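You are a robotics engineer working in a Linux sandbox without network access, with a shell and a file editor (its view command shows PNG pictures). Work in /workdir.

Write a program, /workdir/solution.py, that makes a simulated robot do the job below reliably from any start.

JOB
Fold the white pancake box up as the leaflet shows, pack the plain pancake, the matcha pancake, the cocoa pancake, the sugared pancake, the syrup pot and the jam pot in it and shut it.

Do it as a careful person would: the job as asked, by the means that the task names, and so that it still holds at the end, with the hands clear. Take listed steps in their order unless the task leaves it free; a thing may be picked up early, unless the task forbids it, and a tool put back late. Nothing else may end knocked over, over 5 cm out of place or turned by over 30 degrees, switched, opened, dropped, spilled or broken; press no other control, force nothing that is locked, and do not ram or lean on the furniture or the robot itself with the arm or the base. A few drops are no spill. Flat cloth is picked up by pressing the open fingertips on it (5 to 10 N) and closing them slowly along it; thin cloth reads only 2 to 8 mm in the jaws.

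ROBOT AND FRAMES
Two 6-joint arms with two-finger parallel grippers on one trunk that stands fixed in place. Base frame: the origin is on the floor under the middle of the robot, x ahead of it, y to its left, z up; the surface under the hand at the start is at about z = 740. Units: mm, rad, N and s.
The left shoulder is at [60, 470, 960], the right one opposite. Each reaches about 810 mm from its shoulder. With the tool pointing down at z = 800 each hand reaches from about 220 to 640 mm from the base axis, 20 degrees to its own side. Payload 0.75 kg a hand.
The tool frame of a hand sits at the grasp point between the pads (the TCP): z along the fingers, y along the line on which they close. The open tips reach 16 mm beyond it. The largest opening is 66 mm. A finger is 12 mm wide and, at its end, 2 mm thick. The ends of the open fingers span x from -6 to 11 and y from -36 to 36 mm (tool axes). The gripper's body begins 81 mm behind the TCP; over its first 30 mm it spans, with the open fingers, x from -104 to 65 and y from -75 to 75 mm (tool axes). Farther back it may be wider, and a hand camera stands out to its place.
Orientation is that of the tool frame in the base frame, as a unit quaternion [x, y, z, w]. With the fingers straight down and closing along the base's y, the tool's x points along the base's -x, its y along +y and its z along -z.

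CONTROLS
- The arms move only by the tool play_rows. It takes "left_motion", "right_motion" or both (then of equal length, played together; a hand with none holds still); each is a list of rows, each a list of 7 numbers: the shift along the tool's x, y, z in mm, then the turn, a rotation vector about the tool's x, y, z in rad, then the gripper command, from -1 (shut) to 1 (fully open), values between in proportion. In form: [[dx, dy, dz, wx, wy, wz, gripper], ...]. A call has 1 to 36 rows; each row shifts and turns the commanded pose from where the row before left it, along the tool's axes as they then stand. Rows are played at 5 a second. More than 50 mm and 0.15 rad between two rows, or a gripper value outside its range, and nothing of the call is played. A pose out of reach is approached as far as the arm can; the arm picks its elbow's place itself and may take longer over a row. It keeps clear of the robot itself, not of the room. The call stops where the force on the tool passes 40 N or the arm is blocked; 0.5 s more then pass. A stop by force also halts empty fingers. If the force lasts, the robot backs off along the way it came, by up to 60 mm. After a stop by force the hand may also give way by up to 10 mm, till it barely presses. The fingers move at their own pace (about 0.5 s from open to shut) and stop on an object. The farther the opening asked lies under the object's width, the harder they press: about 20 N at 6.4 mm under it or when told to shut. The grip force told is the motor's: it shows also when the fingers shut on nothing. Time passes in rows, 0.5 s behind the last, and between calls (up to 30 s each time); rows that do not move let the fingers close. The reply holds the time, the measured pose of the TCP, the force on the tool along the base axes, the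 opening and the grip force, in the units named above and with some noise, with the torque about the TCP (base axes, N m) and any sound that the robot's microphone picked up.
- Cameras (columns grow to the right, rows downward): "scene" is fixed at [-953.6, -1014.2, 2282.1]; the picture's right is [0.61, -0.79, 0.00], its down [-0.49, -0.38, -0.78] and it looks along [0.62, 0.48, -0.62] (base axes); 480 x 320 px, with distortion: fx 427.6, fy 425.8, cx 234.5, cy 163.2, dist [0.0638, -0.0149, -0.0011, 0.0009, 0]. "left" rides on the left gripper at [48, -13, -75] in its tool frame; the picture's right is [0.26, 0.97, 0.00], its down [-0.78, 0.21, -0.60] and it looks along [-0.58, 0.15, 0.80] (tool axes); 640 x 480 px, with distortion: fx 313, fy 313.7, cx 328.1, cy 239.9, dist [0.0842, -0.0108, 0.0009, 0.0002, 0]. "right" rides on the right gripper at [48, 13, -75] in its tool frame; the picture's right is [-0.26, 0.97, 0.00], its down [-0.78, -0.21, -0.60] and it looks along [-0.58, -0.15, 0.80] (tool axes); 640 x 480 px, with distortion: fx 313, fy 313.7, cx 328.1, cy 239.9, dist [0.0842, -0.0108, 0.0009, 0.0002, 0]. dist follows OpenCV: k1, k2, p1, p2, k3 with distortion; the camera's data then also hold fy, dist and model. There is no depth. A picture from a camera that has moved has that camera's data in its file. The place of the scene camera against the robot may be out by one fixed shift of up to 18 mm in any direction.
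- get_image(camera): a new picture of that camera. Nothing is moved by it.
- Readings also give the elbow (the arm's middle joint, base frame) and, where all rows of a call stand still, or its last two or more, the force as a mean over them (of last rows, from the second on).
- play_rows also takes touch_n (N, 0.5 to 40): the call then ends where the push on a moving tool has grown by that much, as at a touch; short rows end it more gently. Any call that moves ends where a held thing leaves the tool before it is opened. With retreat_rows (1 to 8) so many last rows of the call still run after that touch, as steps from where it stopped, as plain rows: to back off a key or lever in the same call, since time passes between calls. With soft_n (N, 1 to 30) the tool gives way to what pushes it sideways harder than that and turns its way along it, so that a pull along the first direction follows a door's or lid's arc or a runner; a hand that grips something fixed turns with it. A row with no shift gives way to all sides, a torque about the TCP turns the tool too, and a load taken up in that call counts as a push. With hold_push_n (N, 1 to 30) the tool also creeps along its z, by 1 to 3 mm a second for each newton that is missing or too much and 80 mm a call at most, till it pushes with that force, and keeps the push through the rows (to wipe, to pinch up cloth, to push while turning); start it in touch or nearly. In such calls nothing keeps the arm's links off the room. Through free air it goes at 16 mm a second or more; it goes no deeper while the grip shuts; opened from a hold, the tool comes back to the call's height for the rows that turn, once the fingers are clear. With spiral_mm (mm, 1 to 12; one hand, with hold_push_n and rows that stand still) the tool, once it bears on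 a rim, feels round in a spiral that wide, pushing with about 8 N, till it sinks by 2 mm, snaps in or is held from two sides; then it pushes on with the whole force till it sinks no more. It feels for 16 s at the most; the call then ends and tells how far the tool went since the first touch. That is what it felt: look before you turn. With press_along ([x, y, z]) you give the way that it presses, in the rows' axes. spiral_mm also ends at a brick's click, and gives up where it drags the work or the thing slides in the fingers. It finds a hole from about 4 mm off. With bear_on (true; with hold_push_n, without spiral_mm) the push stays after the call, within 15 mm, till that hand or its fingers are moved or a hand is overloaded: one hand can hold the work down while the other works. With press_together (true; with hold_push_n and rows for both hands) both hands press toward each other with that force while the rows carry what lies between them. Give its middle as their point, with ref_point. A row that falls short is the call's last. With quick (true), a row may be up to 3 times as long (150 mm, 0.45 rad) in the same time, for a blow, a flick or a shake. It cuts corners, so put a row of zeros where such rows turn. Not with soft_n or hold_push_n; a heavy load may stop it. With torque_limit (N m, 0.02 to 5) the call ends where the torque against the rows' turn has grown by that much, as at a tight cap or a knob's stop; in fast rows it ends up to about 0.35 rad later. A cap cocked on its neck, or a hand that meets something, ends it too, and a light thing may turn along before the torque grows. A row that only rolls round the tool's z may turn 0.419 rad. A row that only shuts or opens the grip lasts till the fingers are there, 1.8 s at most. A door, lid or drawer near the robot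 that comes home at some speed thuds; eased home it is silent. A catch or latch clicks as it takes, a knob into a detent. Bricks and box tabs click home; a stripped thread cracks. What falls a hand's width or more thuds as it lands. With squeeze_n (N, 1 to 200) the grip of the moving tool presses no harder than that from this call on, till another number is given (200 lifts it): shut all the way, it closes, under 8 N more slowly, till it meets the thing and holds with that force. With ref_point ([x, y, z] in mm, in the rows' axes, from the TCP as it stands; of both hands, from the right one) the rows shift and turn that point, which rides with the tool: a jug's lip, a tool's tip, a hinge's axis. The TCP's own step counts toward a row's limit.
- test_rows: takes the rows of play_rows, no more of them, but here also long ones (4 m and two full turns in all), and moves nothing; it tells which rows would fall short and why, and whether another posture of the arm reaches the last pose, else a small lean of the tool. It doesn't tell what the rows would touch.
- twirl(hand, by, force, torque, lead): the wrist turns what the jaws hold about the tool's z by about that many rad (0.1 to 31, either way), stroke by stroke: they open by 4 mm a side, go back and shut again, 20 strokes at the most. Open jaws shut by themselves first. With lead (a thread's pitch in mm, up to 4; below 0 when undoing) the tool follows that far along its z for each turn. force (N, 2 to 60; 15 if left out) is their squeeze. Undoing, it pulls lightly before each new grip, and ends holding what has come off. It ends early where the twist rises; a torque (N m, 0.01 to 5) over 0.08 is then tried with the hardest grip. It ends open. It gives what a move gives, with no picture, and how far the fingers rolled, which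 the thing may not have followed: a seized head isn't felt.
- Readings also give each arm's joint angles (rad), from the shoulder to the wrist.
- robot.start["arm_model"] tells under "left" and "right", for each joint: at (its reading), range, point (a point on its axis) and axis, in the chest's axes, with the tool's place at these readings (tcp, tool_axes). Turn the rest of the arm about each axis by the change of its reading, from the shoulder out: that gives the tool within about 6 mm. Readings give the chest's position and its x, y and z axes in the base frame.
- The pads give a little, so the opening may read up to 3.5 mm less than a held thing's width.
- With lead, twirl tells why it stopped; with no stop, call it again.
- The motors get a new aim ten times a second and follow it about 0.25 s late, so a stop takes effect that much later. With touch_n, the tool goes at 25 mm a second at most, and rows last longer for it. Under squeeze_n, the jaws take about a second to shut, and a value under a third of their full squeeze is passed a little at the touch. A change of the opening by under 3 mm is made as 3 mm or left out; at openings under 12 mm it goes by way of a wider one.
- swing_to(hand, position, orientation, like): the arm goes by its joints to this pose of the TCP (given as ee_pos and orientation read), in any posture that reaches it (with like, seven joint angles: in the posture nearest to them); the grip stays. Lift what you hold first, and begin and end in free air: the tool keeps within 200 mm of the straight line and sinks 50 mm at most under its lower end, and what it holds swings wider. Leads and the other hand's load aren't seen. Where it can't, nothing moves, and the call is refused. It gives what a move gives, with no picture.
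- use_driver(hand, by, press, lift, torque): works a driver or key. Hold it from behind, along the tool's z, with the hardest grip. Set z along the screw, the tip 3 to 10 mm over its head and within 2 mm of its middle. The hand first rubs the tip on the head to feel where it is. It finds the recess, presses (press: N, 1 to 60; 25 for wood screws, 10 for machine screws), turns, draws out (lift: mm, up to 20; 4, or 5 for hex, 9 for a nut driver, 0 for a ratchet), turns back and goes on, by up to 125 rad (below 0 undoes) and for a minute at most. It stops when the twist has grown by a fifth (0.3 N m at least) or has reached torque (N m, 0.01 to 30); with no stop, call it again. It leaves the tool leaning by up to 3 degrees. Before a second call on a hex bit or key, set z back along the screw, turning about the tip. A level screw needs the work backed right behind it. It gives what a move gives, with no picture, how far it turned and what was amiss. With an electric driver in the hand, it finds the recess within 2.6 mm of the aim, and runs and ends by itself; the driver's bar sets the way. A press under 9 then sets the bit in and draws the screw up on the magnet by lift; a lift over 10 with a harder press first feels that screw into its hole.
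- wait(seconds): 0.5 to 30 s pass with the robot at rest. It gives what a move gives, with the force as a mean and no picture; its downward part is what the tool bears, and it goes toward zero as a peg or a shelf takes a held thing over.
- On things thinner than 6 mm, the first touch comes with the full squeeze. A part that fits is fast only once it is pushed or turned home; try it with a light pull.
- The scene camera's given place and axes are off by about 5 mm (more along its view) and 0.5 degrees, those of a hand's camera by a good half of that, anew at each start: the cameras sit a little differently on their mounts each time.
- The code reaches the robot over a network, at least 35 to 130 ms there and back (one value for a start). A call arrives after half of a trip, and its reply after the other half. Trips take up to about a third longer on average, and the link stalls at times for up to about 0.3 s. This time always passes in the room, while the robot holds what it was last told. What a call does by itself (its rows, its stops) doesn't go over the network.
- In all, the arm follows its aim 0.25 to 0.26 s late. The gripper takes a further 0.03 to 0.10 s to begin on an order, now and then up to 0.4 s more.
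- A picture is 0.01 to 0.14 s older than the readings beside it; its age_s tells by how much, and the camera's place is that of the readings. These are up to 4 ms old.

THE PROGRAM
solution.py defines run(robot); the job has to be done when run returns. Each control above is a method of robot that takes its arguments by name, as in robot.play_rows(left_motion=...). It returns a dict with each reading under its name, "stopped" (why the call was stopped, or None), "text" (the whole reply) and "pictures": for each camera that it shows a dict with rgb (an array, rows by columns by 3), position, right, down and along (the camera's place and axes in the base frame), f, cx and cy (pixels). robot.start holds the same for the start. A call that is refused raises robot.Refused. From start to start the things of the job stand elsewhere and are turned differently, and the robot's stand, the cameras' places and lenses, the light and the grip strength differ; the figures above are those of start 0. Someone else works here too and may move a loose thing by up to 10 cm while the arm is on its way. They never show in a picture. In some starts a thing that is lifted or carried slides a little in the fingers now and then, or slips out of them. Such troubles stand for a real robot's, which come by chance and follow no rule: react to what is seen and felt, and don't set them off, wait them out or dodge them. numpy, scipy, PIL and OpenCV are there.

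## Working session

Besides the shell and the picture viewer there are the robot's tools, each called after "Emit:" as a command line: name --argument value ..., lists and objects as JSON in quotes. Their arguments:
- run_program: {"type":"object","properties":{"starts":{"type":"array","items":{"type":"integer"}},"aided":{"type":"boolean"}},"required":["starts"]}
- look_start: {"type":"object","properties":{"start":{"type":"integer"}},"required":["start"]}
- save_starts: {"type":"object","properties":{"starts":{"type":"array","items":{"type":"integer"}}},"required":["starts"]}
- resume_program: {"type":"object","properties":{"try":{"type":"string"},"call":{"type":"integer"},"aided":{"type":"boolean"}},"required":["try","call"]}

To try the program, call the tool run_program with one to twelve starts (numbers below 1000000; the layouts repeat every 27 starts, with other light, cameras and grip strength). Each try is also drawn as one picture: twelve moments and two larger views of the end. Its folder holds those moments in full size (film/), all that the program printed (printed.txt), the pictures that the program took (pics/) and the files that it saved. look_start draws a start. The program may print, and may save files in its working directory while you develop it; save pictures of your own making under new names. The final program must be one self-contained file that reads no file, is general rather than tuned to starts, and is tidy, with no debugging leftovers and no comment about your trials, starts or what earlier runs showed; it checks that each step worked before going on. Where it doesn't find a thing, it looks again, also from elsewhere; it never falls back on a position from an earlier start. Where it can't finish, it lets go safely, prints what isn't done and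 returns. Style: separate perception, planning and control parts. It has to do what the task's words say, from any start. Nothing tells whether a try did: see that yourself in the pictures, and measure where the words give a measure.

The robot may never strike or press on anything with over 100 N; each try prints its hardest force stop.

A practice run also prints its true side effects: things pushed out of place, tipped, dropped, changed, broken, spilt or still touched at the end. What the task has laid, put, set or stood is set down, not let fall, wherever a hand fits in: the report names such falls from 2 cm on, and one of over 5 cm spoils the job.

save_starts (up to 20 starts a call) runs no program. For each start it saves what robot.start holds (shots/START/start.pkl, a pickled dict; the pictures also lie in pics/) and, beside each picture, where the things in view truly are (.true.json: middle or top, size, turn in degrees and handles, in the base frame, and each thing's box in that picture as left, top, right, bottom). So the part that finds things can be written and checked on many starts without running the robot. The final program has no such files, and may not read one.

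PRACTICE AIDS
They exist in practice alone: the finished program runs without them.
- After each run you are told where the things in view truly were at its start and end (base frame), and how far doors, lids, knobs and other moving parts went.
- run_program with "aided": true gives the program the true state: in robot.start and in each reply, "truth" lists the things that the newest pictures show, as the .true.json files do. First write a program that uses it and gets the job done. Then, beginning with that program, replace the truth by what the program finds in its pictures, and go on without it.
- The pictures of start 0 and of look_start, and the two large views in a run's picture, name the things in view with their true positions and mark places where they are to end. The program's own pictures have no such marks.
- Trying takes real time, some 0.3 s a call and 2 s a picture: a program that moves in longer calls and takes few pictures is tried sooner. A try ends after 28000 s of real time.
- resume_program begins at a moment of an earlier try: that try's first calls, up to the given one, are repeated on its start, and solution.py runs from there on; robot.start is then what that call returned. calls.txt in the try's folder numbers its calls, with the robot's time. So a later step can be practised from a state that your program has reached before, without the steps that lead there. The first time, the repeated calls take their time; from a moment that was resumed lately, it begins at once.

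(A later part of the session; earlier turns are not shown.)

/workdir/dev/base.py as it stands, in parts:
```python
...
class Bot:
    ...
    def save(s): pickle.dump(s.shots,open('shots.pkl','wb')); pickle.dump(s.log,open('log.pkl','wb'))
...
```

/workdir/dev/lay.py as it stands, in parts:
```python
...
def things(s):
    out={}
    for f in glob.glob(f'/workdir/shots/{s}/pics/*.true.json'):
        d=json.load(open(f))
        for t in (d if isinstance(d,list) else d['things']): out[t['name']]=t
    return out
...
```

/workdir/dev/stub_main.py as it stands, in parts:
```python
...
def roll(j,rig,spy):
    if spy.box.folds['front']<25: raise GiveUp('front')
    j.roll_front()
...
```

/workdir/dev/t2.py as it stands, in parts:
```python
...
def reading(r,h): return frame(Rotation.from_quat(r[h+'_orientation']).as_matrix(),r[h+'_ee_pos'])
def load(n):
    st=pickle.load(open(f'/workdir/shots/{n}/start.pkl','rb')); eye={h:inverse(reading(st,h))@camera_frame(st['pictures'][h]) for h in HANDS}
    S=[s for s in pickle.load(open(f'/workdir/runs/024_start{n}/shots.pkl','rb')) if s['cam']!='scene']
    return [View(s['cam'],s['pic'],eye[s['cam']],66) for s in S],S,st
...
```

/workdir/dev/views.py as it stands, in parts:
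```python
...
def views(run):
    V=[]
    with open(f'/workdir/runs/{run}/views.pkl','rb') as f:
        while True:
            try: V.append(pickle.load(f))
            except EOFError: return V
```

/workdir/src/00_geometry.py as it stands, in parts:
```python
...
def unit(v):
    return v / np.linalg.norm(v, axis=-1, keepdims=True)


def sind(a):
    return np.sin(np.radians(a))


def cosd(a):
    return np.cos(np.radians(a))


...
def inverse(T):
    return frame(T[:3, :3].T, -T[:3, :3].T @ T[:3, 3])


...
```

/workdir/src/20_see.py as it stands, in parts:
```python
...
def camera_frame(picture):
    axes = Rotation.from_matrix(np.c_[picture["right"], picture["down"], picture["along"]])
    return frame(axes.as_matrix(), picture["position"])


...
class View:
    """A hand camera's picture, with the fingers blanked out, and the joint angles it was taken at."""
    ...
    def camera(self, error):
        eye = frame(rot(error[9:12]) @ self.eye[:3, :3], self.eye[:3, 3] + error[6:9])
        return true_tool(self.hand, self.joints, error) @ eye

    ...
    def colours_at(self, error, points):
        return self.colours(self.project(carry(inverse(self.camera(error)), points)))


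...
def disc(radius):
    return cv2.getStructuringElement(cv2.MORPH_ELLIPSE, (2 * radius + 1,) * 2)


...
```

```bash
cd /workdir; cat src/50_job.py
```

```text
class Job:
    def __init__(self, rig, box):
        self.rig, self.box = rig, box

    def go(self, hand, ways, step=25):
        if not self.rig.move(step=step, **{hand: ways}):
            raise GiveUp("stopped")

    def rise(self, hand, height=CLEAR):
        """Take the load off and go straight up."""
        goal = self.rig.arms[hand].goal
        above = frame(goal.pose[:3, :3], raised(goal.pose[:3, 3], max(TABLE + height, goal.pose[2, 3])))
        return [Way(goal.pose), Way(above)]

    def hold(self, hand, spot, axes, load=25, height=CARD):
        point = vec(*spot, height + tip_reach(axes, UP))
        self.go(hand, self.rise(hand) + [way(self.box, raised(point, CLEAR), axes, 0), way(self.box, point + 12 * UP, axes)])
        self.go(hand, [way(self.box, point, axes), way(self.box, point, axes, force=-load * UP)], 4)

    def brace(self, hand, force):
        """The holding hand's goal, pushing sideways with `force` (world axes)."""
        goal = self.rig.arms[hand].goal
        return goal._replace(force=raised(force, goal.force[2]))

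    def drag(self, place, spots):
        axes = {"left": pointing(-75, 30, 105), "right": pointing(75, 10, -105)}
        for hand in HANDS:
            self.hold(hand, spots[hand], axes[hand], 7)
        ways = {}
        for hand in HANDS:
            goal = self.rig.arms[hand].goal
            end = on_table(*place) @ inverse(self.box.pose) @ goal.pose
            force = goal.force + 3.3 * unit(end[:3, 3] - goal.pose[:3, 3] + 1e-6)
            ways[hand] = [Way(blend(goal.pose, end, t), 0, force) for t in np.linspace(0, 1, 20)] + [Way(end, 0, goal.force)]
        self.rig.move(**ways)
        self.rig.move(**{hand: self.rise(hand) for hand in HANDS})

    def pry(self, hand, holder, plan):
        reach, land, touch, swing = plan
        self.go(hand, self.rise(hand) + reach)
        self.go(hand, [land], 3); self.note(hand, 'land')
        felt = UP * np.clip((self.rig.arms[hand].tip - touch[0].pose)[2, 3], -3, 2)
        touch, swing = moved(touch, felt), moved(swing, felt)
        self.go(hand, touch, 3); self.note(hand, 'touch')
        self.rig.move(step=12, **{hand: swing, holder: [self.brace(holder, -0.7 * swing[0].force)]}); self.note(hand, 'swing')
        back = swing[-1].pose.copy()
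        back[:2, 3] = reach[-1].pose[:2, 3]
        self.rig.move(**{hand: [Way(swing[-1].pose), Way(back)], holder: [self.brace(holder, np.zeros(3))]}); self.note(hand, 'off')

    def dwell(self, seconds):
        self.rig.take(self.rig.robot.wait(seconds=seconds))

    def fold_side(self, s):
        name = "near side" if s < 0 else "far side"
        axes = rot([np.radians(10), 0, 0]) @ pointing(90 + 90 * s, 8, 90 - 6 * s)
        plan = plan_pry(sweep(self.box, 9, {name: (0, 45)}), name, (s * 154.6, -20), axes, 11, 3.5)
        self.pry("right", "left", plan)
        ways = plan_push(sweep(self.box, 10, {name: (5, 147)}), name, (s * 145, -20), axes, np.interp(range(10), (3, 6), (OPEN, 28)), 4)
        self.go("right", [plan[0][-1]] + ways, 10); self.dwell(20); self.note("right", 'over')
        self.go("right", [Way(w.pose) for w in ways[:2:-1]], 15); self.note("right", 'back')

    def fold_ear(self, hand, ear, angle):
        ways = plan_ear(self.box, ear, angle)
        above = frame(ways[0].pose[:3, :3], raised(ways[0].pose[:3, 3], TABLE + CLEAR))
        self.go(hand, self.rise(hand) + [Way(above, ways[0].grip), ways[0]])
        self.go(hand, ways, 12); self.dwell(12); self.note(hand, 'over')
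        self.go(hand, ways[:3:-1], 15); self.note(hand, 'back')

    def right_side(self, hand, s):
        name = "near side" if s < 0 else "far side"
        axes = pointing(-95, 35, 90) if s < 0 else pointing(-70, 45, 110)
        ways = plan_push(sweep(self.box, 4, {name: (50, 82)}), name, (s * 144, 60), axes, 0, 1)
        above = frame(ways[0].pose[:3, :3], raised(ways[0].pose[:3, 3], TABLE + CLEAR))
        self.go(hand, self.rise(hand) + [Way(above, 0), ways[0]])
        self.go(hand, ways, 8); self.note(hand, 'righted')
        self.go(hand, ways[:1] + [Way(above)]); self.note(hand, 'back')

    def raise_front(self):
        plan = plan_pry(sweep(self.box, 9, {"top": (0, 20, 40, 60), "inner": (0, 14, 14, 14)}), "inner", (20, 192.6), pointing(-90, 25, 180), 8, 3, 28)
        self.pry("left", "right", plan)
        stages = sweep(self.box, 10, {"front": np.linspace(0, 92, 10), "top": [5] + 9 * [40], "inner": [0] + 9 * [7]})
        ways = plan_push(stages, "inner", (20, 178), pointing(-90, 35, 180), 40, 2)
        self.go("left", [plan[0][-1]] + ways[:5], 10); self.note("left", "40")
        self.go("left", ways[5:], 10); self.note("left", "92"); self.pic("left")
        self.go("left", [Way(w.pose) for w in ways[:2:-1]] + [way(self.box, (20, 215, 60), pointing(-90, 35, 180))], 15); self.note("left", "back")

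    def roll_front(self):
        rising, tucking = plan_roll(self.box, 0)
        self.go("left", rising[:6], 15); self.note("left", "up")
        self.go("left", rising[6:] + tucking, 10); self.note("left", "tuck")
        low = way(self.box, (0, 66, 8), pointing(0, 22, 180), 36)
        self.go("left", [low._replace(force=-5 * UP)] * 2 + [low], 6); self.note("left", "low")
        pinch = way(self.box, (0, 77, 8), pointing(0, 22, 180), 0)
        self.go("left", [pinch] * 3, 6); self.note("left", "pinch")
        self.dwell(5); self.note("left", "wait"); self.pic("left")
        self.go("left", [pinch._replace(force=12 * UP)]); self.note("left", "lift")
        self.go("left", [pinch._replace(force=-20 * UP)]); self.note("left", "push")
        self.go("left", [pinch, low._replace(grip=66)] + [low._replace(grip=66)] * 2); self.note("left", "open")
        self.go("left", self.rise("left")); self.note("left", "free")

    def seat_tabs(self):
        self.go("right", self.rise("right") + [way(self.box, (0, -150, CLEAR), pointing(90, 25, -90))])
        self.hold_front()

    def shift(self, place):
        axes = pointing(0, 22, 180)
        self.go("left", self.rise("left") + [way(self.box, (0, 78, CLEAR), axes, 40), way(self.box, (0, 78, 26), axes)])
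        self.go("left", [way(self.box, (0, 78, 26), axes, 0)]); self.note("left", "grip")
        there = Box(place)
        self.rig.move(step=15, left=[way(there, (0, 78, 26), axes)]); self.note("left", "moved")

    def hold_front(self):
        self.hold("left", (-30, 76), pointing(-90, 40, 180), 27, 56); self.note("left", "hold")

    def raise_back(self):
        axes = pointing(90, 45, 180)
        box = Box(self.box.place)
        level = self.rig.arms["left"].goal.pose
        edge = box.pose @ frame(origin=(0, 83, 0))
        tipped = edge @ frame(rot([np.radians(-13), 0, 0])) @ inverse(edge) @ level
        self.go("right", [way(box, (0, -350, CLEAR), axes, 0), way(box, (0, -350, 15), axes)])
        self.go("left", [Way(tipped)], 4); self.note("left", "tipped"); self.pic("scene", "right")
        self.go("right", [way(box, (0, -310, 15), axes)]); self.note("right", "under")
        self.go("left", [Way(level), Way(level, force=-8 * UP)], 4); self.note("left", "level")
        stages = sweep(box, 13, {"back": (5, 45, 90, 90), "lid": (0, 10, 12, 50), "flap": (0, 3, 3, 3)})
        ways = plan_push(stages, "flap", (0, -312), axes, 0, 0)
        self.go("right", ways[:9], 20); self.note("right", "up")
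        self.go("right", ways[9:], 20); self.note("right", "over")
        self.dwell(20); self.pic("scene")
        self.go("right", ways[:2:-1]); self.pic("scene"); self.note("right", "back")

    def turn(self, panel, tip, fingers, camera, folds, seconds):
        out, poses = plan_turn(sweep(self.box, 11, folds), panel, tip, fingers, camera, 60)
        goal = self.rig.arms["right"].goal.pose
        high = [Way(frame(T[:3, :3], raised(T[:3, 3], TABLE + 270)), 64) for T in (goal, out[0])]
        self.go("right", high + [Way(out[0]), Way(poses[0])]); self.note("right", "at")
        self.go("right", 2 * [Way(poses[0], 0)]); self.note("right", "grip"); self.pic("right")
        self.go("right", [Way(pose) for pose in poses], 14); self.note("right", "over"); self.pic("scene")
        self.dwell(seconds)
        self.go("right", [Way(pose) for pose in poses[:5:-1]] + 2 * [Way(poses[6], 40)] + [Way(out[6])], 14); self.note("right", "out")

    def fold_wing(self, s):
        name = "near wing" if s < 0 else "far wing"
        self.turn(name, (s * 119, -244), 90 + s * 25, s, {name: (0, 155)}, 15)

    def shut(self):
        box = self.box.folded({})
        over = plan_lid_over(box)
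        goal = self.rig.arms["right"].goal.pose
        behind = moved(over[:1], box.pose[:3, :3] @ (0, -60, 0))[0]
        self.hold("left", (-30, 78), pointing(-90, 50, 180), 15, 56); self.note("left", "hold")
        self.go("right", [Way(frame(T[:3, :3], raised(T[:3, 3], TABLE + 270)), 64) for T in (goal, behind.pose)] + [behind] + over[:9]); self.note("right", "up")
        self.go("right", over[9:], 8); self.note("right", "over")
        bend, lower, press = plan_tuck(box)
        push = box.pose[:3, :3] @ (0, -5, 0)
        self.go("left", [way(box, (0, 110, 80), pointing(-90, 40, 180)), way(box, (0, 110, 180), pointing(-90, 20, 180)), moved(bend, 25 * UP)[0], bend[0]]); self.note("left", "above"); self.pic("left")
        self.go("left", bend[:5], 6)
        self.rig.move(step=6, left=[w._replace(force=push) for w in bend[5:]], right=[over[-1]._replace(force=-push * k) for k in (0.3, 0.6, 1)]); self.note("left", "bent"); self.pic("left", "right")
        self.go("left", [w._replace(force=push) for w in lower], 6); self.note("left", "in"); self.pic("left")
        self.rig.move(step=6, left=press + [press[-1]._replace(force=-12 * UP)], right=over[-1:]); self.note("left", "down"); self.pic("left")
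        self.dwell(20)
        self.go("left", self.rise("left", 120), 10); self.note("left", "free")
        self.go("right", moved(over[-1:], box.pose[:3, :3] @ (0, -60, 20)), 10); self.pic("scene"); self.note("right", "free")
        self.dwell(30); self.pic("scene"); self.note("right", "later")

    def fold_flap(self):
        self.pic("scene"); self.note("right", "before")
        back, lid = self.box.folds["back"], self.box.folds["lid"]
        self.turn("flap", (0, -303), 60, 1, {"flap": (0, 108), "back": (back, back - 5)}, 0.5)

    def pack(self, foot, place):
        poses = plan_carry(self.box, foot, place)
        self.go("left", self.rise("left") + [Way(poses[1], OPEN)]); self.rig.settle("left"); self.shot("left", "pick")
        self.go("left", [Way(poses[0])], 8); self.note("left", "down")
        self.rig.move(squeeze=3, left=4 * [Way(poses[0], 0)]); self.note("left", "grip %.1f" % self.rig.reply["left_grasp_force"])
        self.rig.move(carrying=True, step=15, left=[Way(T) for T in poses[1:-1]]); self.rig.settle("left"); self.note("left", "over"); self.shot("left", "held")
        self.rig.move(carrying=True, step=6, left=[Way(poses[-1])]); self.note("left", "set")
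        self.go("left", 2 * [Way(poses[-1], min(OPEN, self.rig.arms["left"].width + 10))] + [Way(poses[-2])], 10); self.shot("left", "placed")
```

```bash
cd /workdir; cat dev/x.py; cat solution.py; cat dev/lg
```

```text
"""dev harness: loads src, logs, checkpoints"""
import glob,sys,pickle,os,traceback
for _f in sorted(glob.glob('/workdir/src/*.py')): exec(compile(open(_f).read(),_f,'exec'))
np.set_printoptions(precision=1,suppress=True,linewidth=200)
def _e(o,e,b): return np.r_[np.radians(o),e[:3],np.radians(e[3:]),b[:3],np.radians(b[3:])]
ERR5={'left':_e([-0.18,0.67,0.15,0.75,-0.81,-0.53],[-2.39,0.68,4.08,0.13,0.03,-0.04],[-2.28,-1.26,1.,-0.02,-0.67,-0.02]),'right':_e([0.31,0.26,0.41,-1.01,-2.91,1.48],[1.43,0.36,-3.91,-0.25,-0.14,-0.03],[-7.15,0.62,0.86,-0.09,-0.44,0.03])}
def myname(n):
    n=n.replace('white pancake box ','').replace('right','near').replace('left','far').replace('lid wing','wing').replace('lid flap','flap').replace('wall top','top').replace(' wall','')
    return n
def ab(n): return ''.join(w[0] for w in n.split()) if ' ' in n else n
class Spy:
    """wraps the robot: keeps the truth and logs remarks"""
    def __init__(s,robot):
        s.r=robot; s.start=robot.start; s.Refused=robot.Refused; s.box=Box((0,0,0)); s.things={}; s.tilt=0; s.short=0; s.time=robot.start.get('time_s',0); s.see(robot.start); s.fresh=set()
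        if s.time>1:
            import lay; s.things={**lay.things(5),**s.things}
    def see(s,x):
        s.fresh=set()
        for t in x.get('truth') or []:
            s.things[t['name']]=t
            if t['name']=='white pancake box': s.box.place=vec(*t['centre'][:2],(t['yaw']+360)%360-180); s.tilt=t.get('tilt',0)
            elif 'now' in t: s.box.folds[myname(t['name'])]=t['now']; s.fresh.add(myname(t['name']))
        if 'lid' in s.fresh and 'back' not in s.fresh:
            t=s.things['white pancake box lid']; d=carry(inverse(s.box.pose),t['centre'])-carry(inverse(s.box.pose),t['pivot'])
            s.box.folds['back']=np.degrees(np.arctan2(d[2],-d[1]))%360-s.box.folds['lid']; s.box.folds['back']=(s.box.folds['back']+90)%360-90; s.fresh.add('back')
    def __getattr__(s,k):
        def f(**kw):
            x=getattr(s.r,k)(**kw); s.see(x); s.time=x.get('time_s',s.time)
            extra=[l for l in x['text'].split('\n') if not l.startswith(('left_','right_','chest','time_s','truth','stops so far')) and 'joints allow' not in l]
            if k!='get_image' and (extra or x['stopped']): print('   !',' / '.join(extra).replace('out of reach, approached as far as the arm can','')[:200])
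            if 'out of reach' in x['text']: s.short+=1
            if s.short>2: s.short=-99; raise GiveUp('short')
            return x
        return f
    def state(s): return f"{s.box.place.round().astype(int)}"+(f" tilt {s.tilt}" if s.tilt else '')+' '+' '.join(f"{ab(n)} {v:.0f}"+'?'*(n not in s.fresh) for n,v in s.box.folds.items() if abs(v)>0.9 and (n in s.fresh or n in('lid','flap','back')))
_cmds=Arm.commands
def _checked(self,path):
    q=np.degrees([self.joints_for(w.pose) for w in path])
    if q[:,4].min()<12 or abs(q[:,3]).max()>130 or q[:,1].max()>78 or abs(q[:,5]).max()>165 or q[:,4].max()>120: print('   ~',self.hand,'j2 %.0f j4 %.0f j5 %.0f..%.0f j6 %.0f'%(q[:,1].max(),abs(q[:,3]).max(),q[:,4].min(),q[:,4].max(),abs(q[:,5]).max()))
    return _cmds(self,path)
Arm.commands=_checked
def begin(robot):
    sys.stdout=open('log.txt','w',buffering=1); spy=Spy(robot); rig=Rig(spy)
    for h in HANDS: rig.arms[h].error=ERR5[h]; rig.arms[h].goal=rig.arms[h].goal._replace(pose=rig.arms[h].tip)
    return spy,rig
def key(r): return '/workdir/ckpt/%.1f_%s.pkl'%(r['time_s'],'_'.join('%.0f'%x for x in [*r['left_ee_pos'],*r['right_ee_pos']]))
def ckpt(rig,name,extra=None):
    rig.take(rig.robot.wait(seconds=0.5)); pickle.dump((rig.arms,rig.robot.box,name,extra),open(key(rig.reply),'wb')); print('CKPT',name,'%.1f'%rig.reply['time_s'])
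def restore(rig):
    if rig.reply['time_s']<0.1:
        for h in HANDS: rig.anchor(h)
        return None,None
    num=lambda f:np.array(os.path.basename(f)[:-4].split('_'),float)*[10,1,1,1,1,1,1]
    f=min(sorted(glob.glob('/workdir/ckpt/*.pkl'),key=os.path.getmtime)[::-1],key=lambda f:np.linalg.norm(num(f)-num(key(rig.reply))))
    rig.arms,rig.robot.box,name,extra=pickle.load(open(f,'rb')); rig.robot.see(rig.reply); return name,extra
def rep(rig,h,tag=''):
    a=rig.arms[h]; B=inverse(rig.robot.box.pose); g=carry(B,a.goal.pose[:3,3])
    print(tag,h[0],g.round(),'e',carry(B,a.tip[:3,3])-g,'F',(B[:3,:3]@a.force).round(),'w%.0f'%a.width,rig.robot.state())

def finish(spy,cams=('left','right','scene')):
    for c in cams: spy.get_image(camera=c)
def shot(rig,h,tag):
    spy=rig.robot; pic=spy.get_image(camera=h)['pictures'][h]
    with open('views.pkl','ab') as f: pickle.dump(dict(hand=h,tag=tag,pic=pic,joints=rig.arms[h].joints,reading=rig.arms[h].reading,width=rig.arms[h].width,error=rig.arms[h].error,place=spy.box.place,folds=dict(spy.box.folds),things=dict(spy.things)),f)
def stages(robot,body):
    spy,rig=begin(robot); at,_=restore(rig); j=Job(rig,spy.box); j.note=lambda h,t:rep(rig,h,t); j.shot=lambda h,t:shot(rig,h,t); j.pic=lambda *c:finish(spy,c)
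    names=[f.__name__ for f in body]
    try:
        for f in body[names.index(at)+1 if at in names else 0:]: f(j,rig,spy); ckpt(rig,f.__name__)
    except GiveUp as e: print('GIVEUP',e)
    finish(spy)
import sys; sys.path.insert(0,'/workdir/dev')
from x import *
def placed(j,rig,spy):
    j.drag((390,-130,0),{'left':(0,60),'right':(0,-200)}); rep(rig,'left','drag')
def sides(j,rig,spy):
    j.hold('left',(0,35),pointing(-85,35,95)); rep(rig,'left','hold')
    j.fold_side(-1); j.fold_side(1)
def backears(j,rig,spy):
    if min(spy.box.folds[n] for n in('near side','far side'))<50: raise GiveUp('side')
    j.hold('left',(0,55),pointing(-85,35,95))
    for e in ('far back ear','near back ear'): j.fold_ear('right',e,152)
def ears(j,rig,spy):
    if spy.box.folds['near back ear']<50: raise GiveUp('ear')
    rig.move(left=j.rise('left')+[way(j.box,(0,120,CLEAR),pointing(-90,35,90))])
    j.hold('right',(15,-45),pointing(90,35,-90)); rep(rig,'right','hold')
    for s,e in ((1,'far front ear'),(-1,'near front ear')): j.fold_ear('left',e,152); j.right_side('left',s)
def front(j,rig,spy): j.raise_front()
def roll(j,rig,spy):
    if spy.box.folds['front']<25: raise GiveUp('front')
    j.roll_front()
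def seat(j,rig,spy):
    rig.anchor('left'); rig.swing('right',rig.arms['right'].command); rep(rig,'right'); j.seat_tabs()
def shifted(j,rig,spy): j.shift((360,-20,0))
def back(j,rig,spy): j.raise_back()
def wings(j,rig,spy):
    if spy.box.folds['back']<35: raise GiveUp('back')
    j.fold_wing(1); j.fold_wing(-1)
def flap(j,rig,spy): j.fold_flap()
def shut(j,rig,spy):
    if spy.box.folds['flap']<35: raise GiveUp('flap')
    j.shut()
def packed(j,rig,spy):
    axes = pointing(0, 22, 180)
    g=rig.arms['right'].goal.pose
    j.go('right',j.rise('right',270)+[way(j.box,(0,-330,270),pointing(90,30,180))])
    j.go("left", 2 * [way(j.box, (0, 78, 26), axes, 40)] + [way(j.box, (0, 78, 95), axes)])
    for n,p in zip(['syrup pot','jam pot','plain pancake','matcha pancake','cocoa pancake','sugared pancake'],PLACES['pot']+PLACES['pancake']):
        t=spy.things[n]; j.pack(vec(*t['centre'][:2],t['foot_top_z'][0]),p); print(n,p,carry(inverse(spy.box.pose),spy.things[n]['centre']),spy.things[n]['tilt'])
    rig.move(squeeze=200,left=j.rise('left'))
def run(robot): stages(robot,[placed,sides,backears,ears,front,roll,seat,shifted,back,wings,flap,packed,shut])
#!/bin/sh
cd $(sh /workdir/dev/last.sh); pwd
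python3 - <<'P'
import re,os
c={l.split()[1]:l.split()[0] for l in open('calls.txt') if 'wait' in l}
for l in open('log.txt'):
    l=l.rstrip()
    if l.startswith('CKPT'): l+=' call '+c.get(l.split()[-1],'?')
    if os.environ.get("Q"): l=re.sub(r"([nf][bf]e|[nf]s|front|top|inner) -?[0-9]+ *","",l)
    print(re.sub(r'\. ',' ',re.sub(r' +',' ',l)).replace('[ ','[').replace('.]',']').replace(' ]',']')[:260])
P
tail -4 printed.txt | cut -c1-300
python3 /workdir/dev/mont.py ${1:-3} ${2:-480} $(ls pics/*.png | grep -v /000_ | sort -V | tail -${3:-6}) 2>/dev/null
```

```bash
cd /workdir; cat dev/t2.py; echo ------; cat dev/t3.py; echo -----; cat dev/t4.py; echo -----; cat dev/views.py; echo -----; cat dev/lay.py; echo ----; cat dev/mont.py; cat dev/last.sh; ls runs | tail -8; du -sh runs; df -h /workdir | tail -1; free -g
```

```text
from x import *
import time
from PIL import Image
def reading(r,h): return frame(Rotation.from_quat(r[h+'_orientation']).as_matrix(),r[h+'_ee_pos'])
def load(n):
    st=pickle.load(open(f'/workdir/shots/{n}/start.pkl','rb')); eye={h:inverse(reading(st,h))@camera_frame(st['pictures'][h]) for h in HANDS}
    S=[s for s in pickle.load(open(f'/workdir/runs/024_start{n}/shots.pkl','rb')) if s['cam']!='scene']
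    return [View(s['cam'],s['pic'],eye[s['cam']],66) for s in S],S,st
def deg(e): e=e.copy(); e[:6]*=57.3; e[9:12]*=57.3; e[15:]*=57.3; return e
if __name__=='__main__':
  ims=[]
  for n in (5,1):
    V,S,st=load(n); print(st['left_orientation'],st['left_ee_pos'],V[0].eye[:3,3],V[-1].eye[:3,3]); c=Calibration(); t=time.time()
    sub=V[:4]+V[-4:]
    L=map_table(sub,c.errors); b=find_blank(L); print(b.place,time.time()-t)
    b=c.learn(sub,b,(60,45,30,20,12,8,5,3,3)); print(b and b.place,c.shares,time.time()-t); [print(deg(e)) for e in c.errors.values()]
    b=c.learn(V[4:-4],b,(12,6,3,3)); print(b and b.place,c.shares,time.time()-t); [print(deg(e)) for e in c.errors.values()]
    for k in (3,-2):
        v=V[k]; im=S[k]['pic']['rgb'].copy(); im[np.isnan(v.rgb[...,0]),2]=140; m=match_edges(v,v.camera(c.errors[v.hand]),b,3)
        for p in m.targets: cv2.circle(im,tuple(p.round().astype(int)),2,(0,255,0),-1)
        ims.append(im)
  Image.fromarray(np.vstack([np.hstack(ims[:2]),np.hstack(ims[2:])])).save('/tmp/a.png')
------
from t2 import *
V,S,st=load(5); proto={'right':V[0],'left':V[-1]}
rng=np.random.default_rng(0)
def info(h,tip,place):
    v=proto[h]; v.joints=backward(h,tip@inverse(TIP)); x=np.r_[place,np.zeros(18)]; model=lambda x:(v.camera(x[3:]),Box(x[:3]))
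    m=Matches(*expected_edges(v,*model(x),PANELS),0)
    if len(m.points)<25: return None
    J=np.array([misfit(v,*model(x+n),m) for n in 1e-4*np.eye(21)])/1e-4
    c,b=model(x); K=np.array([misfit(v,c@frame(rot(n[3:]*.0012),n[:3]*.3),b,m) for n in np.eye(6)])
    return J@J.T-J@K.T@np.linalg.inv(K@K.T+np.eye(6))@K@J.T
def sens(h,place,rel):
    W={'right':[((-130,-20,5),(0,8,96)),((130,-20,5),(180,8,84)),((100,-120,12),(90,30,-90)),((-100,-120,12),(90,30,-90)),((-30,50,60),(90,46,180))],
       'left':[((100,120,12),(-90,40,90)),((-100,120,12),(-90,40,90)),((20,190,5),(-90,25,180)),((0,77,8),(0,22,180)),((-30,150,60),(0,10,180)),((30,400,12),(-45,10,135)),((20,80,12),(-45,18,135))]}[h]
    G=[]
    for p,a in W:
        q=backward(h,way(Box((390,-130,0)),p,pointing(*a)).pose@inverse(TIP)); x=np.r_[place,np.zeros(18)]
        f=lambda x:(inverse(on_table(*x[:3]))@true_tool(h,q,x[3:])@TIP)[:3,3]
        G.append(np.array([f(x+n)-f(x) for n in 1e-4*np.eye(21)]).T/1e-4)
    return np.vstack(G)
prior=block_diag(np.eye(3)/50**2,Calibration().information[:18,:18])
for h in HANDS:
  for tag,places,zs,N in (('survey',[(356,-38,17),(469,-175,-13),(421,-189,-38),(434,-145,33),(341,-123,-13)],(180,320),4),('fine',[(390,-130,0)],(110,230),6)):
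    C=[]
    while len(C)<350:
        p=np.round([rng.uniform(280,460),rng.uniform(-440,40) if h=='right' else rng.uniform(-120,200),rng.uniform(*zs)],-1)
        a=(rng.integers(-12,12)*15,rng.integers(0,5)*10,rng.integers(-12,12)*15); T=frame(pointing(*a),p+(0,0,TABLE))
        if ease(h,T)<10 or carry(T,(0,0,-216))[0]>470: continue
        I=[]
        for pl in places:
            I.append(info(h,T,pl))
            if I[-1] is None: break
        else: C.append((p,a,I,np.degrees(backward(h,T@inverse(TIP)))))
    G=[sens(h,pl,0) for pl in places]
    cost=lambda sel:np.mean([np.trace(g@np.linalg.solve(prior+sum(C[i][2][k] for i in sel),g.T))/len(g) for k,g in enumerate(G)])**.5
    sel=list(range(N))
    for it in range(3*N): sel[it%N]=min(range(len(C)),key=lambda i:cost(sel[:it%N]+[i]+sel[it%N+1:]))
    print(h,tag,'rms %.2f'%cost(sel),'random %.2f'%cost(range(N)))
    for i in sorted(sel,key=lambda i:C[i][3][5]): print('  ',tuple(map(int,(*C[i][0],*C[i][1]))),C[i][3].round())
-----
from t2 import *
V,S,st=load(5); v=V[-1]
def cover(a):
    T=frame(pointing(*a[3:]),vec(*a[:3])+(0,0,TABLE)); v.joints=backward('left',T@inverse(TIP))
    G=GRID+(0,0,26); ok=np.isfinite(v.colours_at(np.zeros(18),G)[...,0]); c=v.camera(np.zeros(18))[:3,3]; d=G-c
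    ok&=np.hypot(d[...,0],d[...,1])<1.1*-d[...,2]
    return cv2.erode(np.uint8(ok),disc(5))[R]>0,ease('left',T)
R=(GRID[...,0]>260)&(GRID[...,0]<680)&(GRID[...,1]>80)&(GRID[...,1]<500)
rng=np.random.default_rng(0); C=[]
while len(C)<900:
    a=(rng.integers(28,50)*10,rng.integers(10,48)*10,rng.integers(22,33)*10,rng.integers(-12,12)*15,rng.integers(0,4)*10,rng.integers(6,19)*15); m,e=cover(a)
    if e>10: C.append((a,m))
for N in (3,4):
    sel=list(range(N)); cost=lambda s:(0.25**sum(C[i][1]*1 for i in s)).mean()
    for it in range(4*N): sel[it%N]=min(range(len(C)),key=lambda i:cost(sel[:it%N]+[i]+sel[it%N+1:]))
    n=sum(C[i][1]*1 for i in sel); print([tuple(map(int,C[i][0])) for i in sel],(n>0).mean(),(n>1).mean())
def e(h,ws): return '%3.0f'%min(ease(h,w.pose) for w in ws)
for pl in [(395,-130,0),(390,-130,0),(390,-150,0),(375,-150,0),(380,-150,6),(365,-130,0)]:
    b=Box(pl); r,t=plan_roll(b,0)
    print(pl,'ear',e('left',plan_ear(b,'far front ear',152)),e('left',plan_ear(b,'near front ear',152)),e('right',plan_ear(b,'far back ear',152)),e('right',plan_ear(b,'near back ear',152)),'roll',e('left',r+t),
      'hold',e('left',[way(b,(0,35,5),pointing(-85,35,95))]),'pinch',e('left',[way(b,(0,66,8),pointing(0,22,180))]),
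      'right',e('left',plan_push(sweep(b,4,{'far side':(50,82)}),'far side',(144,60),pointing(-70,45,110),0,1)))
-----
import pickle
def views(run):
    V=[]
    with open(f'/workdir/runs/{run}/views.pkl','rb') as f:
        while True:
            try: V.append(pickle.load(f))
            except EOFError: return V
-----
import json,glob,numpy as np
def things(s):
    out={}
    for f in glob.glob(f'/workdir/shots/{s}/pics/*.true.json'):
        d=json.load(open(f))
        for t in (d if isinstance(d,list) else d['things']): out[t['name']]=t
    return out
if __name__=='__main__':
  for s in range(27):
    T=things(s); t=T.get('steel tray'); b=T['white pancake box']
    if not t: print(s,'no tray'); continue
    a=np.radians(t['yaw']); R=np.array([[np.cos(a),-np.sin(a)],[np.sin(a),np.cos(a)]])
    g=np.stack(np.meshgrid(np.linspace(-95,95,39),np.linspace(-145,145,59)),-1).reshape(-1,2)@R.T+t['centre'][:2]
    f=lambda x0,x1:g[(g[:,0]>x0)&(g[:,0]<x1),1].min()
    it=np.array([v['centre'][:2] for k,v in T.items() if k.endswith(('pancake','pot'))])
    r=np.hypot(*(it-(60,470)).T)
    print(s,'box',b['centre'][:2],(b['yaw']+360)%360-180,'tray',t['centre'][:2],t['yaw'],'ymin %.0f %.0f'%(f(275,490),f(225,440)),'items r %.0f-%.0f xmin %.0f'%(r.min(),r.max(),it[:,0].min()),len(it),[k for k in T if not k.startswith(('white','steel')) and not k.endswith(('pancake','pot'))])
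----
import sys,glob
from PIL import Image, ImageDraw
def mont(files,out='/tmp/a.png',cols=3,w=520):
    ims=[Image.open(f).convert('RGB') for f in files]; h=w*3//4
    W=Image.new('RGB',(cols*w,((len(ims)+cols-1)//cols)*h))
    for i,(im,f) in enumerate(zip(ims,files)):
        im=im.resize((w,int(w*im.height/im.width)),Image.LANCZOS); ImageDraw.Draw(im).text((4,4),f.split('/')[-1],fill=(255,255,0))
        W.paste(im,((i%cols)*w,(i//cols)*h))
    W.save(out)
if __name__=='__main__':
    mont(sys.argv[3:],cols=int(sys.argv[1]),w=int(sys.argv[2]))
ls -d /workdir/runs/* | sort -V | tail -${1:-1} | head -1
044_start5
045_start5
046_start5
047_start5
048_start5
049_start5
050_start5
051_start5
566M	runs
/dev/vda        252G  2.3G   79G   3% /
               total        used        free      shared  buff/cache   available
Mem:               3           0           3           0           0           3
Swap:              0           0           0
```

View /workdir/start0/pics/000_scene.png

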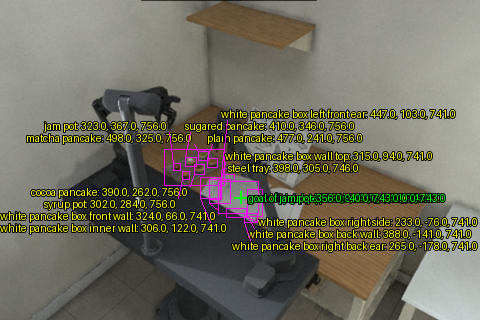

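```bash
cd /workdir/dev; python3 lay.py | cut -c1-150; python3 - <<'E'
from views import views
from PIL import Image
import numpy as np
V=views('051_start5'); print([(v['tag']) for v in V])
P=[v['pic']['rgb'] for v in V if v['tag']=='pick']
Image.fromarray(np.vstack([np.hstack([P[0],P[2]]),np.hstack([V[7]['pic']['rgb'],V[-1]['pic']['rgb']])])).save('/tmp/a.png')
print(V[0]['things'].keys()); print(V[0]['things']['steel tray'], V[0]['things']['jam pot'])
E
```

```text
0 box [356.0, -38.0] 17.0 tray [398.0, 305.0] 76.0 ymin 185 197 items r 282-476 xmin 302 6 []
1 box [429.0, -114.0] -17.0 tray [402.0, 256.0] 88.0 ymin 158 160 items r 306-505 xmin 313 6 []
2 box [415.0, -110.0] -15.0 tray [420.0, 277.0] -35.0 ymin 104 104 items r 365-469 xmin 332 6 []
3 box [466.0, -124.0] 0.0 tray [390.0, 232.0] 170.0 ymin 73 76 items r 335-487 xmin 331 6 []
4 no tray
5 box [424.0, -85.0] 6.0 tray [448.0, 285.0] -87.0 ymin 183 183 items r 329-528 xmin 354 6 []
6 box [363.0, -101.0] -2.0 tray [445.0, 327.0] 59.0 ymin 191 220 items r 317-510 xmin 347 6 []
7 box [350.0, -173.0] 16.0 tray [453.0, 287.0] 46.0 ymin 121 170 items r 336-534 xmin 359 6 []
8 box [459.0, -165.0] 10.0 tray [511.0, 292.0] 69.0 ymin 200 218 items r 398-579 xmin 413 6 []
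9 box [374.0, -129.0] -19.0 tray [409.0, 260.0] 95.0 ymin 153 153 items r 312-508 xmin 318 6 []
10 box [447.0, -142.0] 16.0 tray [390.0, 271.0] -71.0 ymin 134 134 items r 296-476 xmin 289 6 []
11 no tray
12 no tray
13 box [469.0, -175.0] -13.0 tray [386.0, 265.0] -22.0 ymin 95 95 items r 337-452 xmin 312 6 []
14 box [434.0, -145.0] 33.0 tray [420.0, 240.0] 159.0 ymin 71 78 items r 377-493 xmin 348 6 []
15 no tray
16 box [341.0, -123.0] -13.0 tray [389.0, 316.0] -162.0 ymin 149 149 items r 272-456 xmin 320 6 []
17 box [412.0, -64.0] 27.0 tray [385.0, 310.0] -178.0 ymin 162 162 items r 288-446 xmin 339 6 []
18 box [346.0, -86.0] -11.0 tray [532.0, 275.0] 58.0 ymin 192 221 items r 418-610 xmin 435 6 []
19 box [352.0, -153.0] 2.0 tray [388.0, 287.0] 115.0 ymin 140 140 items r 293-466 xmin 290 6 []
20 box [389.0, -113.0] 23.0 tray [412.0, 312.0] 7.0 ymin 157 157 items r 309-474 xmin 360 6 []
21 box [423.0, -127.0] 13.0 tray [404.0, 243.0] -75.0 ymin 114 114 items r 321-504 xmin 304 6 []
22 no tray
23 no tray
24 no tray
25 box [470.0, -176.0] 12.0 tray [411.0, 258.0] 12.0 ymin 96 96 items r 320-506 xmin 351 6 []
26 box [421.0, -189.0] -38.0 tray [415.0, 250.0] -103.0 ymin 136 147 items r 317-515 xmin 315 6 []
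['pick', 'held', 'placed', 'pick', 'held', 'placed', 'pick', 'held', 'placed', 'pick', 'held', 'placed', 'pick', 'held', 'placed', 'pick', 'held', 'placed']
dict_keys(['white pancake box', 'plain pancake', 'white pancake box inside', 'matcha pancake', 'cocoa pancake', 'sugared pancake', 'syrup pot', 'jam pot', 'steel tray', 'white pancake box right front ear', 'white pancake box right side', 'white pancake box front wall', 'white pancake box wall top', 'white pancake box inner wall', 'white pancake box right back ear', 'white pancake box back wall', 'white pancake box lid flap', 'white pancake box left side', 'white pancake box right lid wing', 'white pancake box lid', 'white pancake box left back ear', 'white pancake box left lid wing'])
{'name': 'steel tray', 'centre': [448.0, 285.0, 746.0], 'size': [190.0, 290.0, 12.0], 'yaw': -87.0, 'tilt': 0, 'foot_top_z': [740.0, 752.0]} {'name': 'jam pot', 'centre': [538.0, 246.0, 756.0], 'size': [42.0, 42.0, 24.0], 'yaw': -87.0, 'tilt': 0, 'foot_top_z': [744.0, 768.0]}
```

View /tmp/a.png

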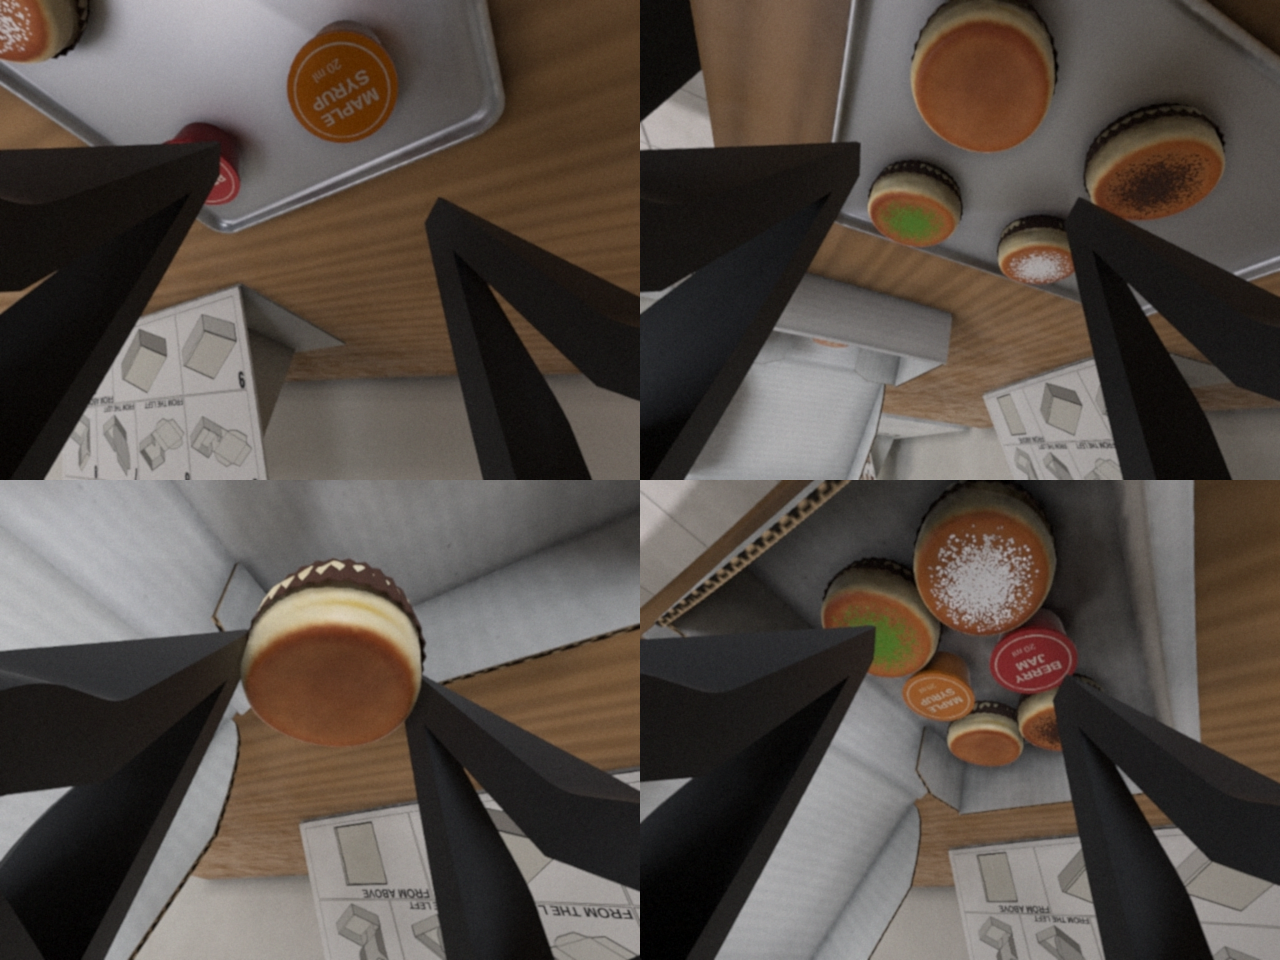

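```bash
cd /workdir; cat > src/25_items.py <<'E'


# ---- Pots and pancakes: round tops that are redder than the wood ---------------------------------

Item = namedtuple("Item", "kind place merit")
TOPS = {"pot": 21.0, "pancake": 24.5}  # radii
TOP_LEVEL = TABLE + 28.0
SPOKES = np.array([(cosd(a), sind(a), 0) for a in range(0, 360, 8)])


def redness(rgb):
    return np.log(rgb[..., 0] / rgb[..., 1])


def rim_contrast(inner, outer, vivid):
    """How much a vivid colour fades or darkens from one side of a rim to the other."""
    fall = np.maximum(redness(inner) - redness(outer), np.log(inner[..., 0] / outer[..., 0]))
    return fall * (redness(inner) > vivid)


def fit_top(view, error, centre, radius, vivid):
    """Centre and radius of the rim near the given one, and the share of it that shows."""
    for reach in (4, 2.5, 2):
        offsets = np.arange(-reach - 1, reach + 1.1, 0.25)
        rgb = view.colours_at(error, centre + SPOKES[:, None] * (radius + offsets[:, None]))
        contrast = np.nan_to_num(rim_contrast(rgb[:, :-8], rgb[:, 8:], vivid))
        misses = offsets[4:-4][contrast.argmax(1)]
        terms, change = np.c_[SPOKES[:, :2], np.ones(len(SPOKES))], np.zeros(3)
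        for _ in range(6):
            weights = (contrast.max(1) > 0.1) / (1 + (2 * (misses - terms @ change)) ** 2)
            change = np.linalg.solve(terms.T * weights @ terms + 0.1 * np.eye(3), terms.T * weights @ misses)
        centre, radius = centre + (*change[:2], 0), radius + change[2]
    return centre, radius, np.mean(weights > 0.2)


def distinct(items):
    kept = []
    for item in sorted(items, key=lambda item: -item.merit):
        if all(np.linalg.norm(item.place - other.place) > 35 for other in kept):
            kept.append(item)
    return kept


def find_items(view, error):
    """The pots and pancakes that a view shows from above."""
    eye = view.camera(error)[:3, 3]
    span = np.arange(-1.2, 1.2, 1.5 / (eye[2] - TOP_LEVEL)) * (eye[2] - TOP_LEVEL)
    grid = np.stack(np.meshgrid(eye[0] + span, eye[1] + span, [TOP_LEVEL], indexing="ij"), -1)[:, :, 0]
    rgb = view.colours_at(error, grid)
    vivid = np.nanpercentile(redness(view.rgb), 8) + 0.48
    items = []
    for radius in TOPS.values():
        scores = np.zeros(grid.shape[:2], np.float32)
        for spoke in SPOKES[::2, :2]:
            inner, outer = (np.roll(rgb, np.int32(np.round(-spoke * r / 1.5)), (0, 1)) for r in (radius - 1.7, radius + 2))
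            scores += np.clip(np.nan_to_num(rim_contrast(inner, outer, vivid)) / 0.25, 0, 1) / len(SPOKES[::2])
        for centre in grid[(scores > 0.4) & (scores == cv2.dilate(scores, disc(10)))]:
            centre, size, share = fit_top(view, error, centre, radius, vivid)
            kind = min(TOPS, key=lambda kind: abs(TOPS[kind] - size))
            if share > 0.5 and abs(TOPS[kind] - size) < 2:
                items.append(Item(kind, centre[:2], share * unit(eye - centre)[2]))
                DBG.append((centre[:2], size, share))
    return distinct(items)
DBG=[]
E
cd dev; cat > t5.py <<'E'
from t2 import *
from views import views
import lay
def eyes(n):
    st=pickle.load(open(f'/workdir/shots/{n}/start.pkl','rb')); return st,{h:inverse(reading(st,h))@camera_frame(st['pictures'][h]) for h in HANDS}
def show(items,T):
    T={k:vec(*v['centre'][:2]) for k,v in T.items() if k.endswith(('pancake','pot'))}; out=[]
    for it in items:
        k=min(T,key=lambda k:np.linalg.norm(T[k]-it.place)) if T else None; d=[x for x in DBG if np.allclose(x[0],it.place)][0]
        out.append(f"{k and k[:3]}{'' if k and k.endswith(it.kind) else '!!'} {(it.place-T[k]).round().astype(int) if k else ''} r{d[1]:.1f} s{d[2]:.1f}")
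    return ' | '.join(out)
if __name__=='__main__':
  st,eye=eyes(5)
  for v in views('051_start5'):
    if v['tag']=='held': continue
    t=time.time(); print(v['tag'],show(find_items(View('left',v['pic'],eye['left'],v['width']),v['error']),v['things']),'%.1fs'%(time.time()-t))
  for n in range(0,27,2):
    st,eye=eyes(n); V=View('left',st['pictures']['left'],eye['left'],66); r=redness(V.rgb); print(n,(np.nanpercentile(r,(8,50,80,99))*100).round(),show(find_items(V,np.zeros(18)),lay.things(n)))
E
python3 t5.py 2>&1 | sed 's/\[ */[/g; s/  */ /g'
```

```text
pick syr [-1 1] r21.0 s1.0 0.1s
placed syr [-1 0] r20.9 s1.0 0.0s
pick jam [0 0] r20.9 s1.0 0.0s
placed jam [-1 0] r20.8 s1.0 0.0s
pick pla [-1 0] r24.7 s1.0 | coc [-1 0] r24.7 s0.7 0.0s
placed pla [-1 0] r24.5 s1.0 0.0s
pick mat [0 0] r24.7 s1.0 | sug [-1 1] r24.2 s0.6 0.0s
placed mat [0 0] r24.5 s1.0 | jam [-1 0] r20.7 s1.0 | syr [-4 2] r19.3 s0.7 0.0s
pick coc [-1 1] r24.7 s1.0 0.0s
placed coc [-1 1] r24.5 s1.0 | pla [0 1] r24.4 s0.7 0.0s
pick sug [0 0] r24.7 s1.0 0.0s
placed sug [-1 0] r24.7 s1.0 | mat [-1 1] r24.3 s0.7 | jam [-1 0] r21.2 s0.6 0.0s
0 [5. 28. 30. 70.] jam [4 -14] r21.2 s0.9 | coc [6 -19] r25.0 s0.6
2 [2. 26. 28. 50.] coc [-4 -4] r23.9 s1.0 | jam [-3 -10] r21.0 s1.0
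4 [6. 29. 32. 54.] jam [-9 1] r20.9 s1.0
6 [8. 29. 32. 57.] jam [-12 4] r20.5 s1.0 | coc [-15 6] r23.3 s0.7
8 [-1. 23. 24. 49.] jam [8 -3] r20.9 s1.0
10 [-1. 27. 28. 65.] jam [-2 -5] r20.9 s1.0
12 [9. 25. 34. 67.] jam [3 -11] r21.0 s0.9 | coc [3 -14] r24.4 s0.8 | sug [4 -13] r24.2 s0.6
14 [6. 29. 32. 58.] sug [-13 -17] r23.7 s0.8 | pla!! [-20 -18] r22.1 s0.9 | coc [-15 -14] r22.8 s0.8
16 [8. 33. 35. 69.] pla [-5 -5] r23.6 s1.0 | sug [0 -7] r24.5 s0.7
18 [11. 32. 35. 56.] jam [-2 -14] r20.7 s1.0
20 [2. 24. 27. 48.] jam [-10 -25] r20.6 s1.0
22 [9. 31. 33. 55.] pla [-7 15] r23.2 s0.6
24 [6. 30. 32. 44.] 
26 [8. 33. 35. 61.] sug [-1 12] r24.0 s1.0 | coc [-3 11] r24.2 s1.0 | jam [-4 14] r20.3 s0.6
```

```bash
cd /workdir; sed -i 's/8) + 0.48/8) + 0.31/' src/25_items.py; cd dev; sed -i "s/if v\['tag'\]=='held': continue/if v['tag']!='placed': continue/; s/range(0,27,2)/range(27)/; s/(np.nanpercentile(r,(8,50,80,99))\*100).round(),//" t5.py; python3 t5.py 2>&1 | sed 's/\[ */[/g; s/  */ /g'
```

```text
placed syr [-1 0] r20.9 s1.0 0.1s
placed jam [-1 0] r20.8 s1.0 0.1s
placed pla [-1 0] r24.8 s1.0 0.0s
placed mat [0 0] r24.7 s1.0 | jam [-1 0] r20.7 s1.0 | syr [-2 0] r21.2 s0.8 0.1s
placed coc [0 1] r24.9 s0.9 | pla [0 1] r24.8 s0.7 | syr [0 1] r21.1 s0.5 0.1s
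placed sug [-2 -1] r24.7 s1.0 | syr [-1 1] r21.2 s0.9 | jam [-1 0] r21.2 s0.7 | mat [-1 0] r24.7 s0.6 0.1s
0 jam [4 -14] r21.2 s0.9 | coc [5 -19] r25.0 s0.6
1 sug [-11 8] r24.1 s0.8 | mat [-13 9] r24.2 s0.5
2 coc [-4 -3] r24.7 s1.0 | syr [0 -6] r21.3 s0.9 | jam [-3 -10] r21.0 s1.0 | pla [-8 -1] r24.0 s0.5 | mat [-11 -5] r24.5 s0.6
3 pla [-2 22] r23.7 s0.9 | coc [-7 27] r23.2 s0.9 | mat [2 26] r24.0 s0.6
4 jam [-9 1] r20.9 s1.0 | syr [-7 2] r21.2 s1.0 | sug [-10 5] r24.4 s1.0 | mat [-12 9] r24.1 s1.0 | pla [-9 10] r24.1 s0.5
5 pla [-7 -3] r24.9 s1.0 | coc [-7 -2] r24.5 s1.0 | syr [-7 -2] r21.3 s1.0 | mat [-7 -4] r24.9 s0.7
6 jam [-12 4] r20.5 s1.0 | coc [-15 5] r23.8 s1.0 | sug [-15 3] r23.9 s0.7
7 syr [-2 3] r20.9 s1.0 | coc [-6 2] r23.6 s0.9 | sug [-6 -1] r23.5 s1.0 | mat [-11 -1] r23.4 s1.0 | jam [-2 -1] r20.7 s0.8 | pla [-10 2] r23.4 s0.8
8 jam [8 -3] r20.9 s1.0 | syr [4 1] r21.0 s1.0 | sug [8 -7] r25.3 s0.8 | mat [8 -12] r25.1 s0.6
9 mat [-14 3] r24.5 s0.7 | sug [-13 4] r24.5 s0.6 | pla [-16 4] r24.3 s0.5
10 syr [-3 -4] r20.9 s1.0 | jam [-2 -5] r21.0 s1.0
11 jam [-8 -3] r20.9 s1.0 | syr [-12 -2] r21.1 s1.0
12 jam [3 -11] r21.0 s0.9 | coc [3 -14] r24.9 s0.9 | sug [4 -14] r24.5 s0.8
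13 mat [11 25] r24.2 s1.0 | sug [14 24] r24.8 s1.0 | coc [13 25] r25.1 s0.9 | syr [16 29] r22.4 s1.0 | pla [13 25] r24.6 s0.8 | jam [18 27] r22.0 s0.7
14 sug [-13 -16] r24.3 s0.9 | syr [-11 -16] r21.5 s1.0 | mat [-17 -19] r23.3 s0.9 | pla [-20 -18] r22.8 s1.0 | coc [-15 -14] r23.7 s0.8
15 jam [11 5] r21.3 s1.0 | sug [14 4] r24.9 s1.0 | syr [10 3] r21.3 s1.0 | mat [18 4] r25.4 s1.0 | pla [18 2] r25.2 s0.8
16 pla [-5 -6] r24.0 s0.9 | mat [-2 -7] r24.2 s0.6 | sug [0 -7] r24.6 s0.7
17 pla [-1 -28] r24.9 s1.0 | coc [-1 -31] r25.5 s0.9 | mat [-2 -26] r25.0 s0.6 | syr [-1 -38] r22.7 s0.7
18 syr [8 -19] r21.5 s1.0 | jam [-2 -14] r20.7 s1.0 | sug [5 -5] r24.6 s1.0 | mat [12 3] r24.6 s0.7
19 mat [-9 -21] r24.8 s1.0 | pla [-7 -22] r24.8 s0.8 | coc [-8 -24] r25.5 s0.5
20 coc [-3 -24] r24.3 s1.0 | syr [-7 -26] r20.6 s1.0 | jam [-10 -25] r20.6 s1.0 | sug [-4 -23] r24.2 s1.0 | pla [1 -25] r25.1 s0.9
21 syr [4 17] r20.5 s1.0 | jam [2 20] r20.3 s1.0
22 pla [-7 15] r23.7 s1.0 | syr [-1 2] r20.8 s1.0
23 syr [-2 -13] r20.9 s1.0 | coc [-3 -9] r24.9 s1.0 | sug [-5 -13] r24.9 s1.0
24 mat [3 14] r24.1 s0.8 | sug [0 10] r24.2 s0.6
25 syr [-15 0] r21.0 s1.0 | jam [-19 6] r20.6 s1.0 | coc [-7 2] r24.7 s1.0 | sug [-11 9] r24.0 s1.0 | pla [1 2] r24.8 s0.9
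26 coc [-3 11] r24.4 s1.0 | sug [-2 12] r24.3 s1.0 | syr [-5 12] r20.9 s1.0 | jam [-4 14] r20.3 s0.6
```

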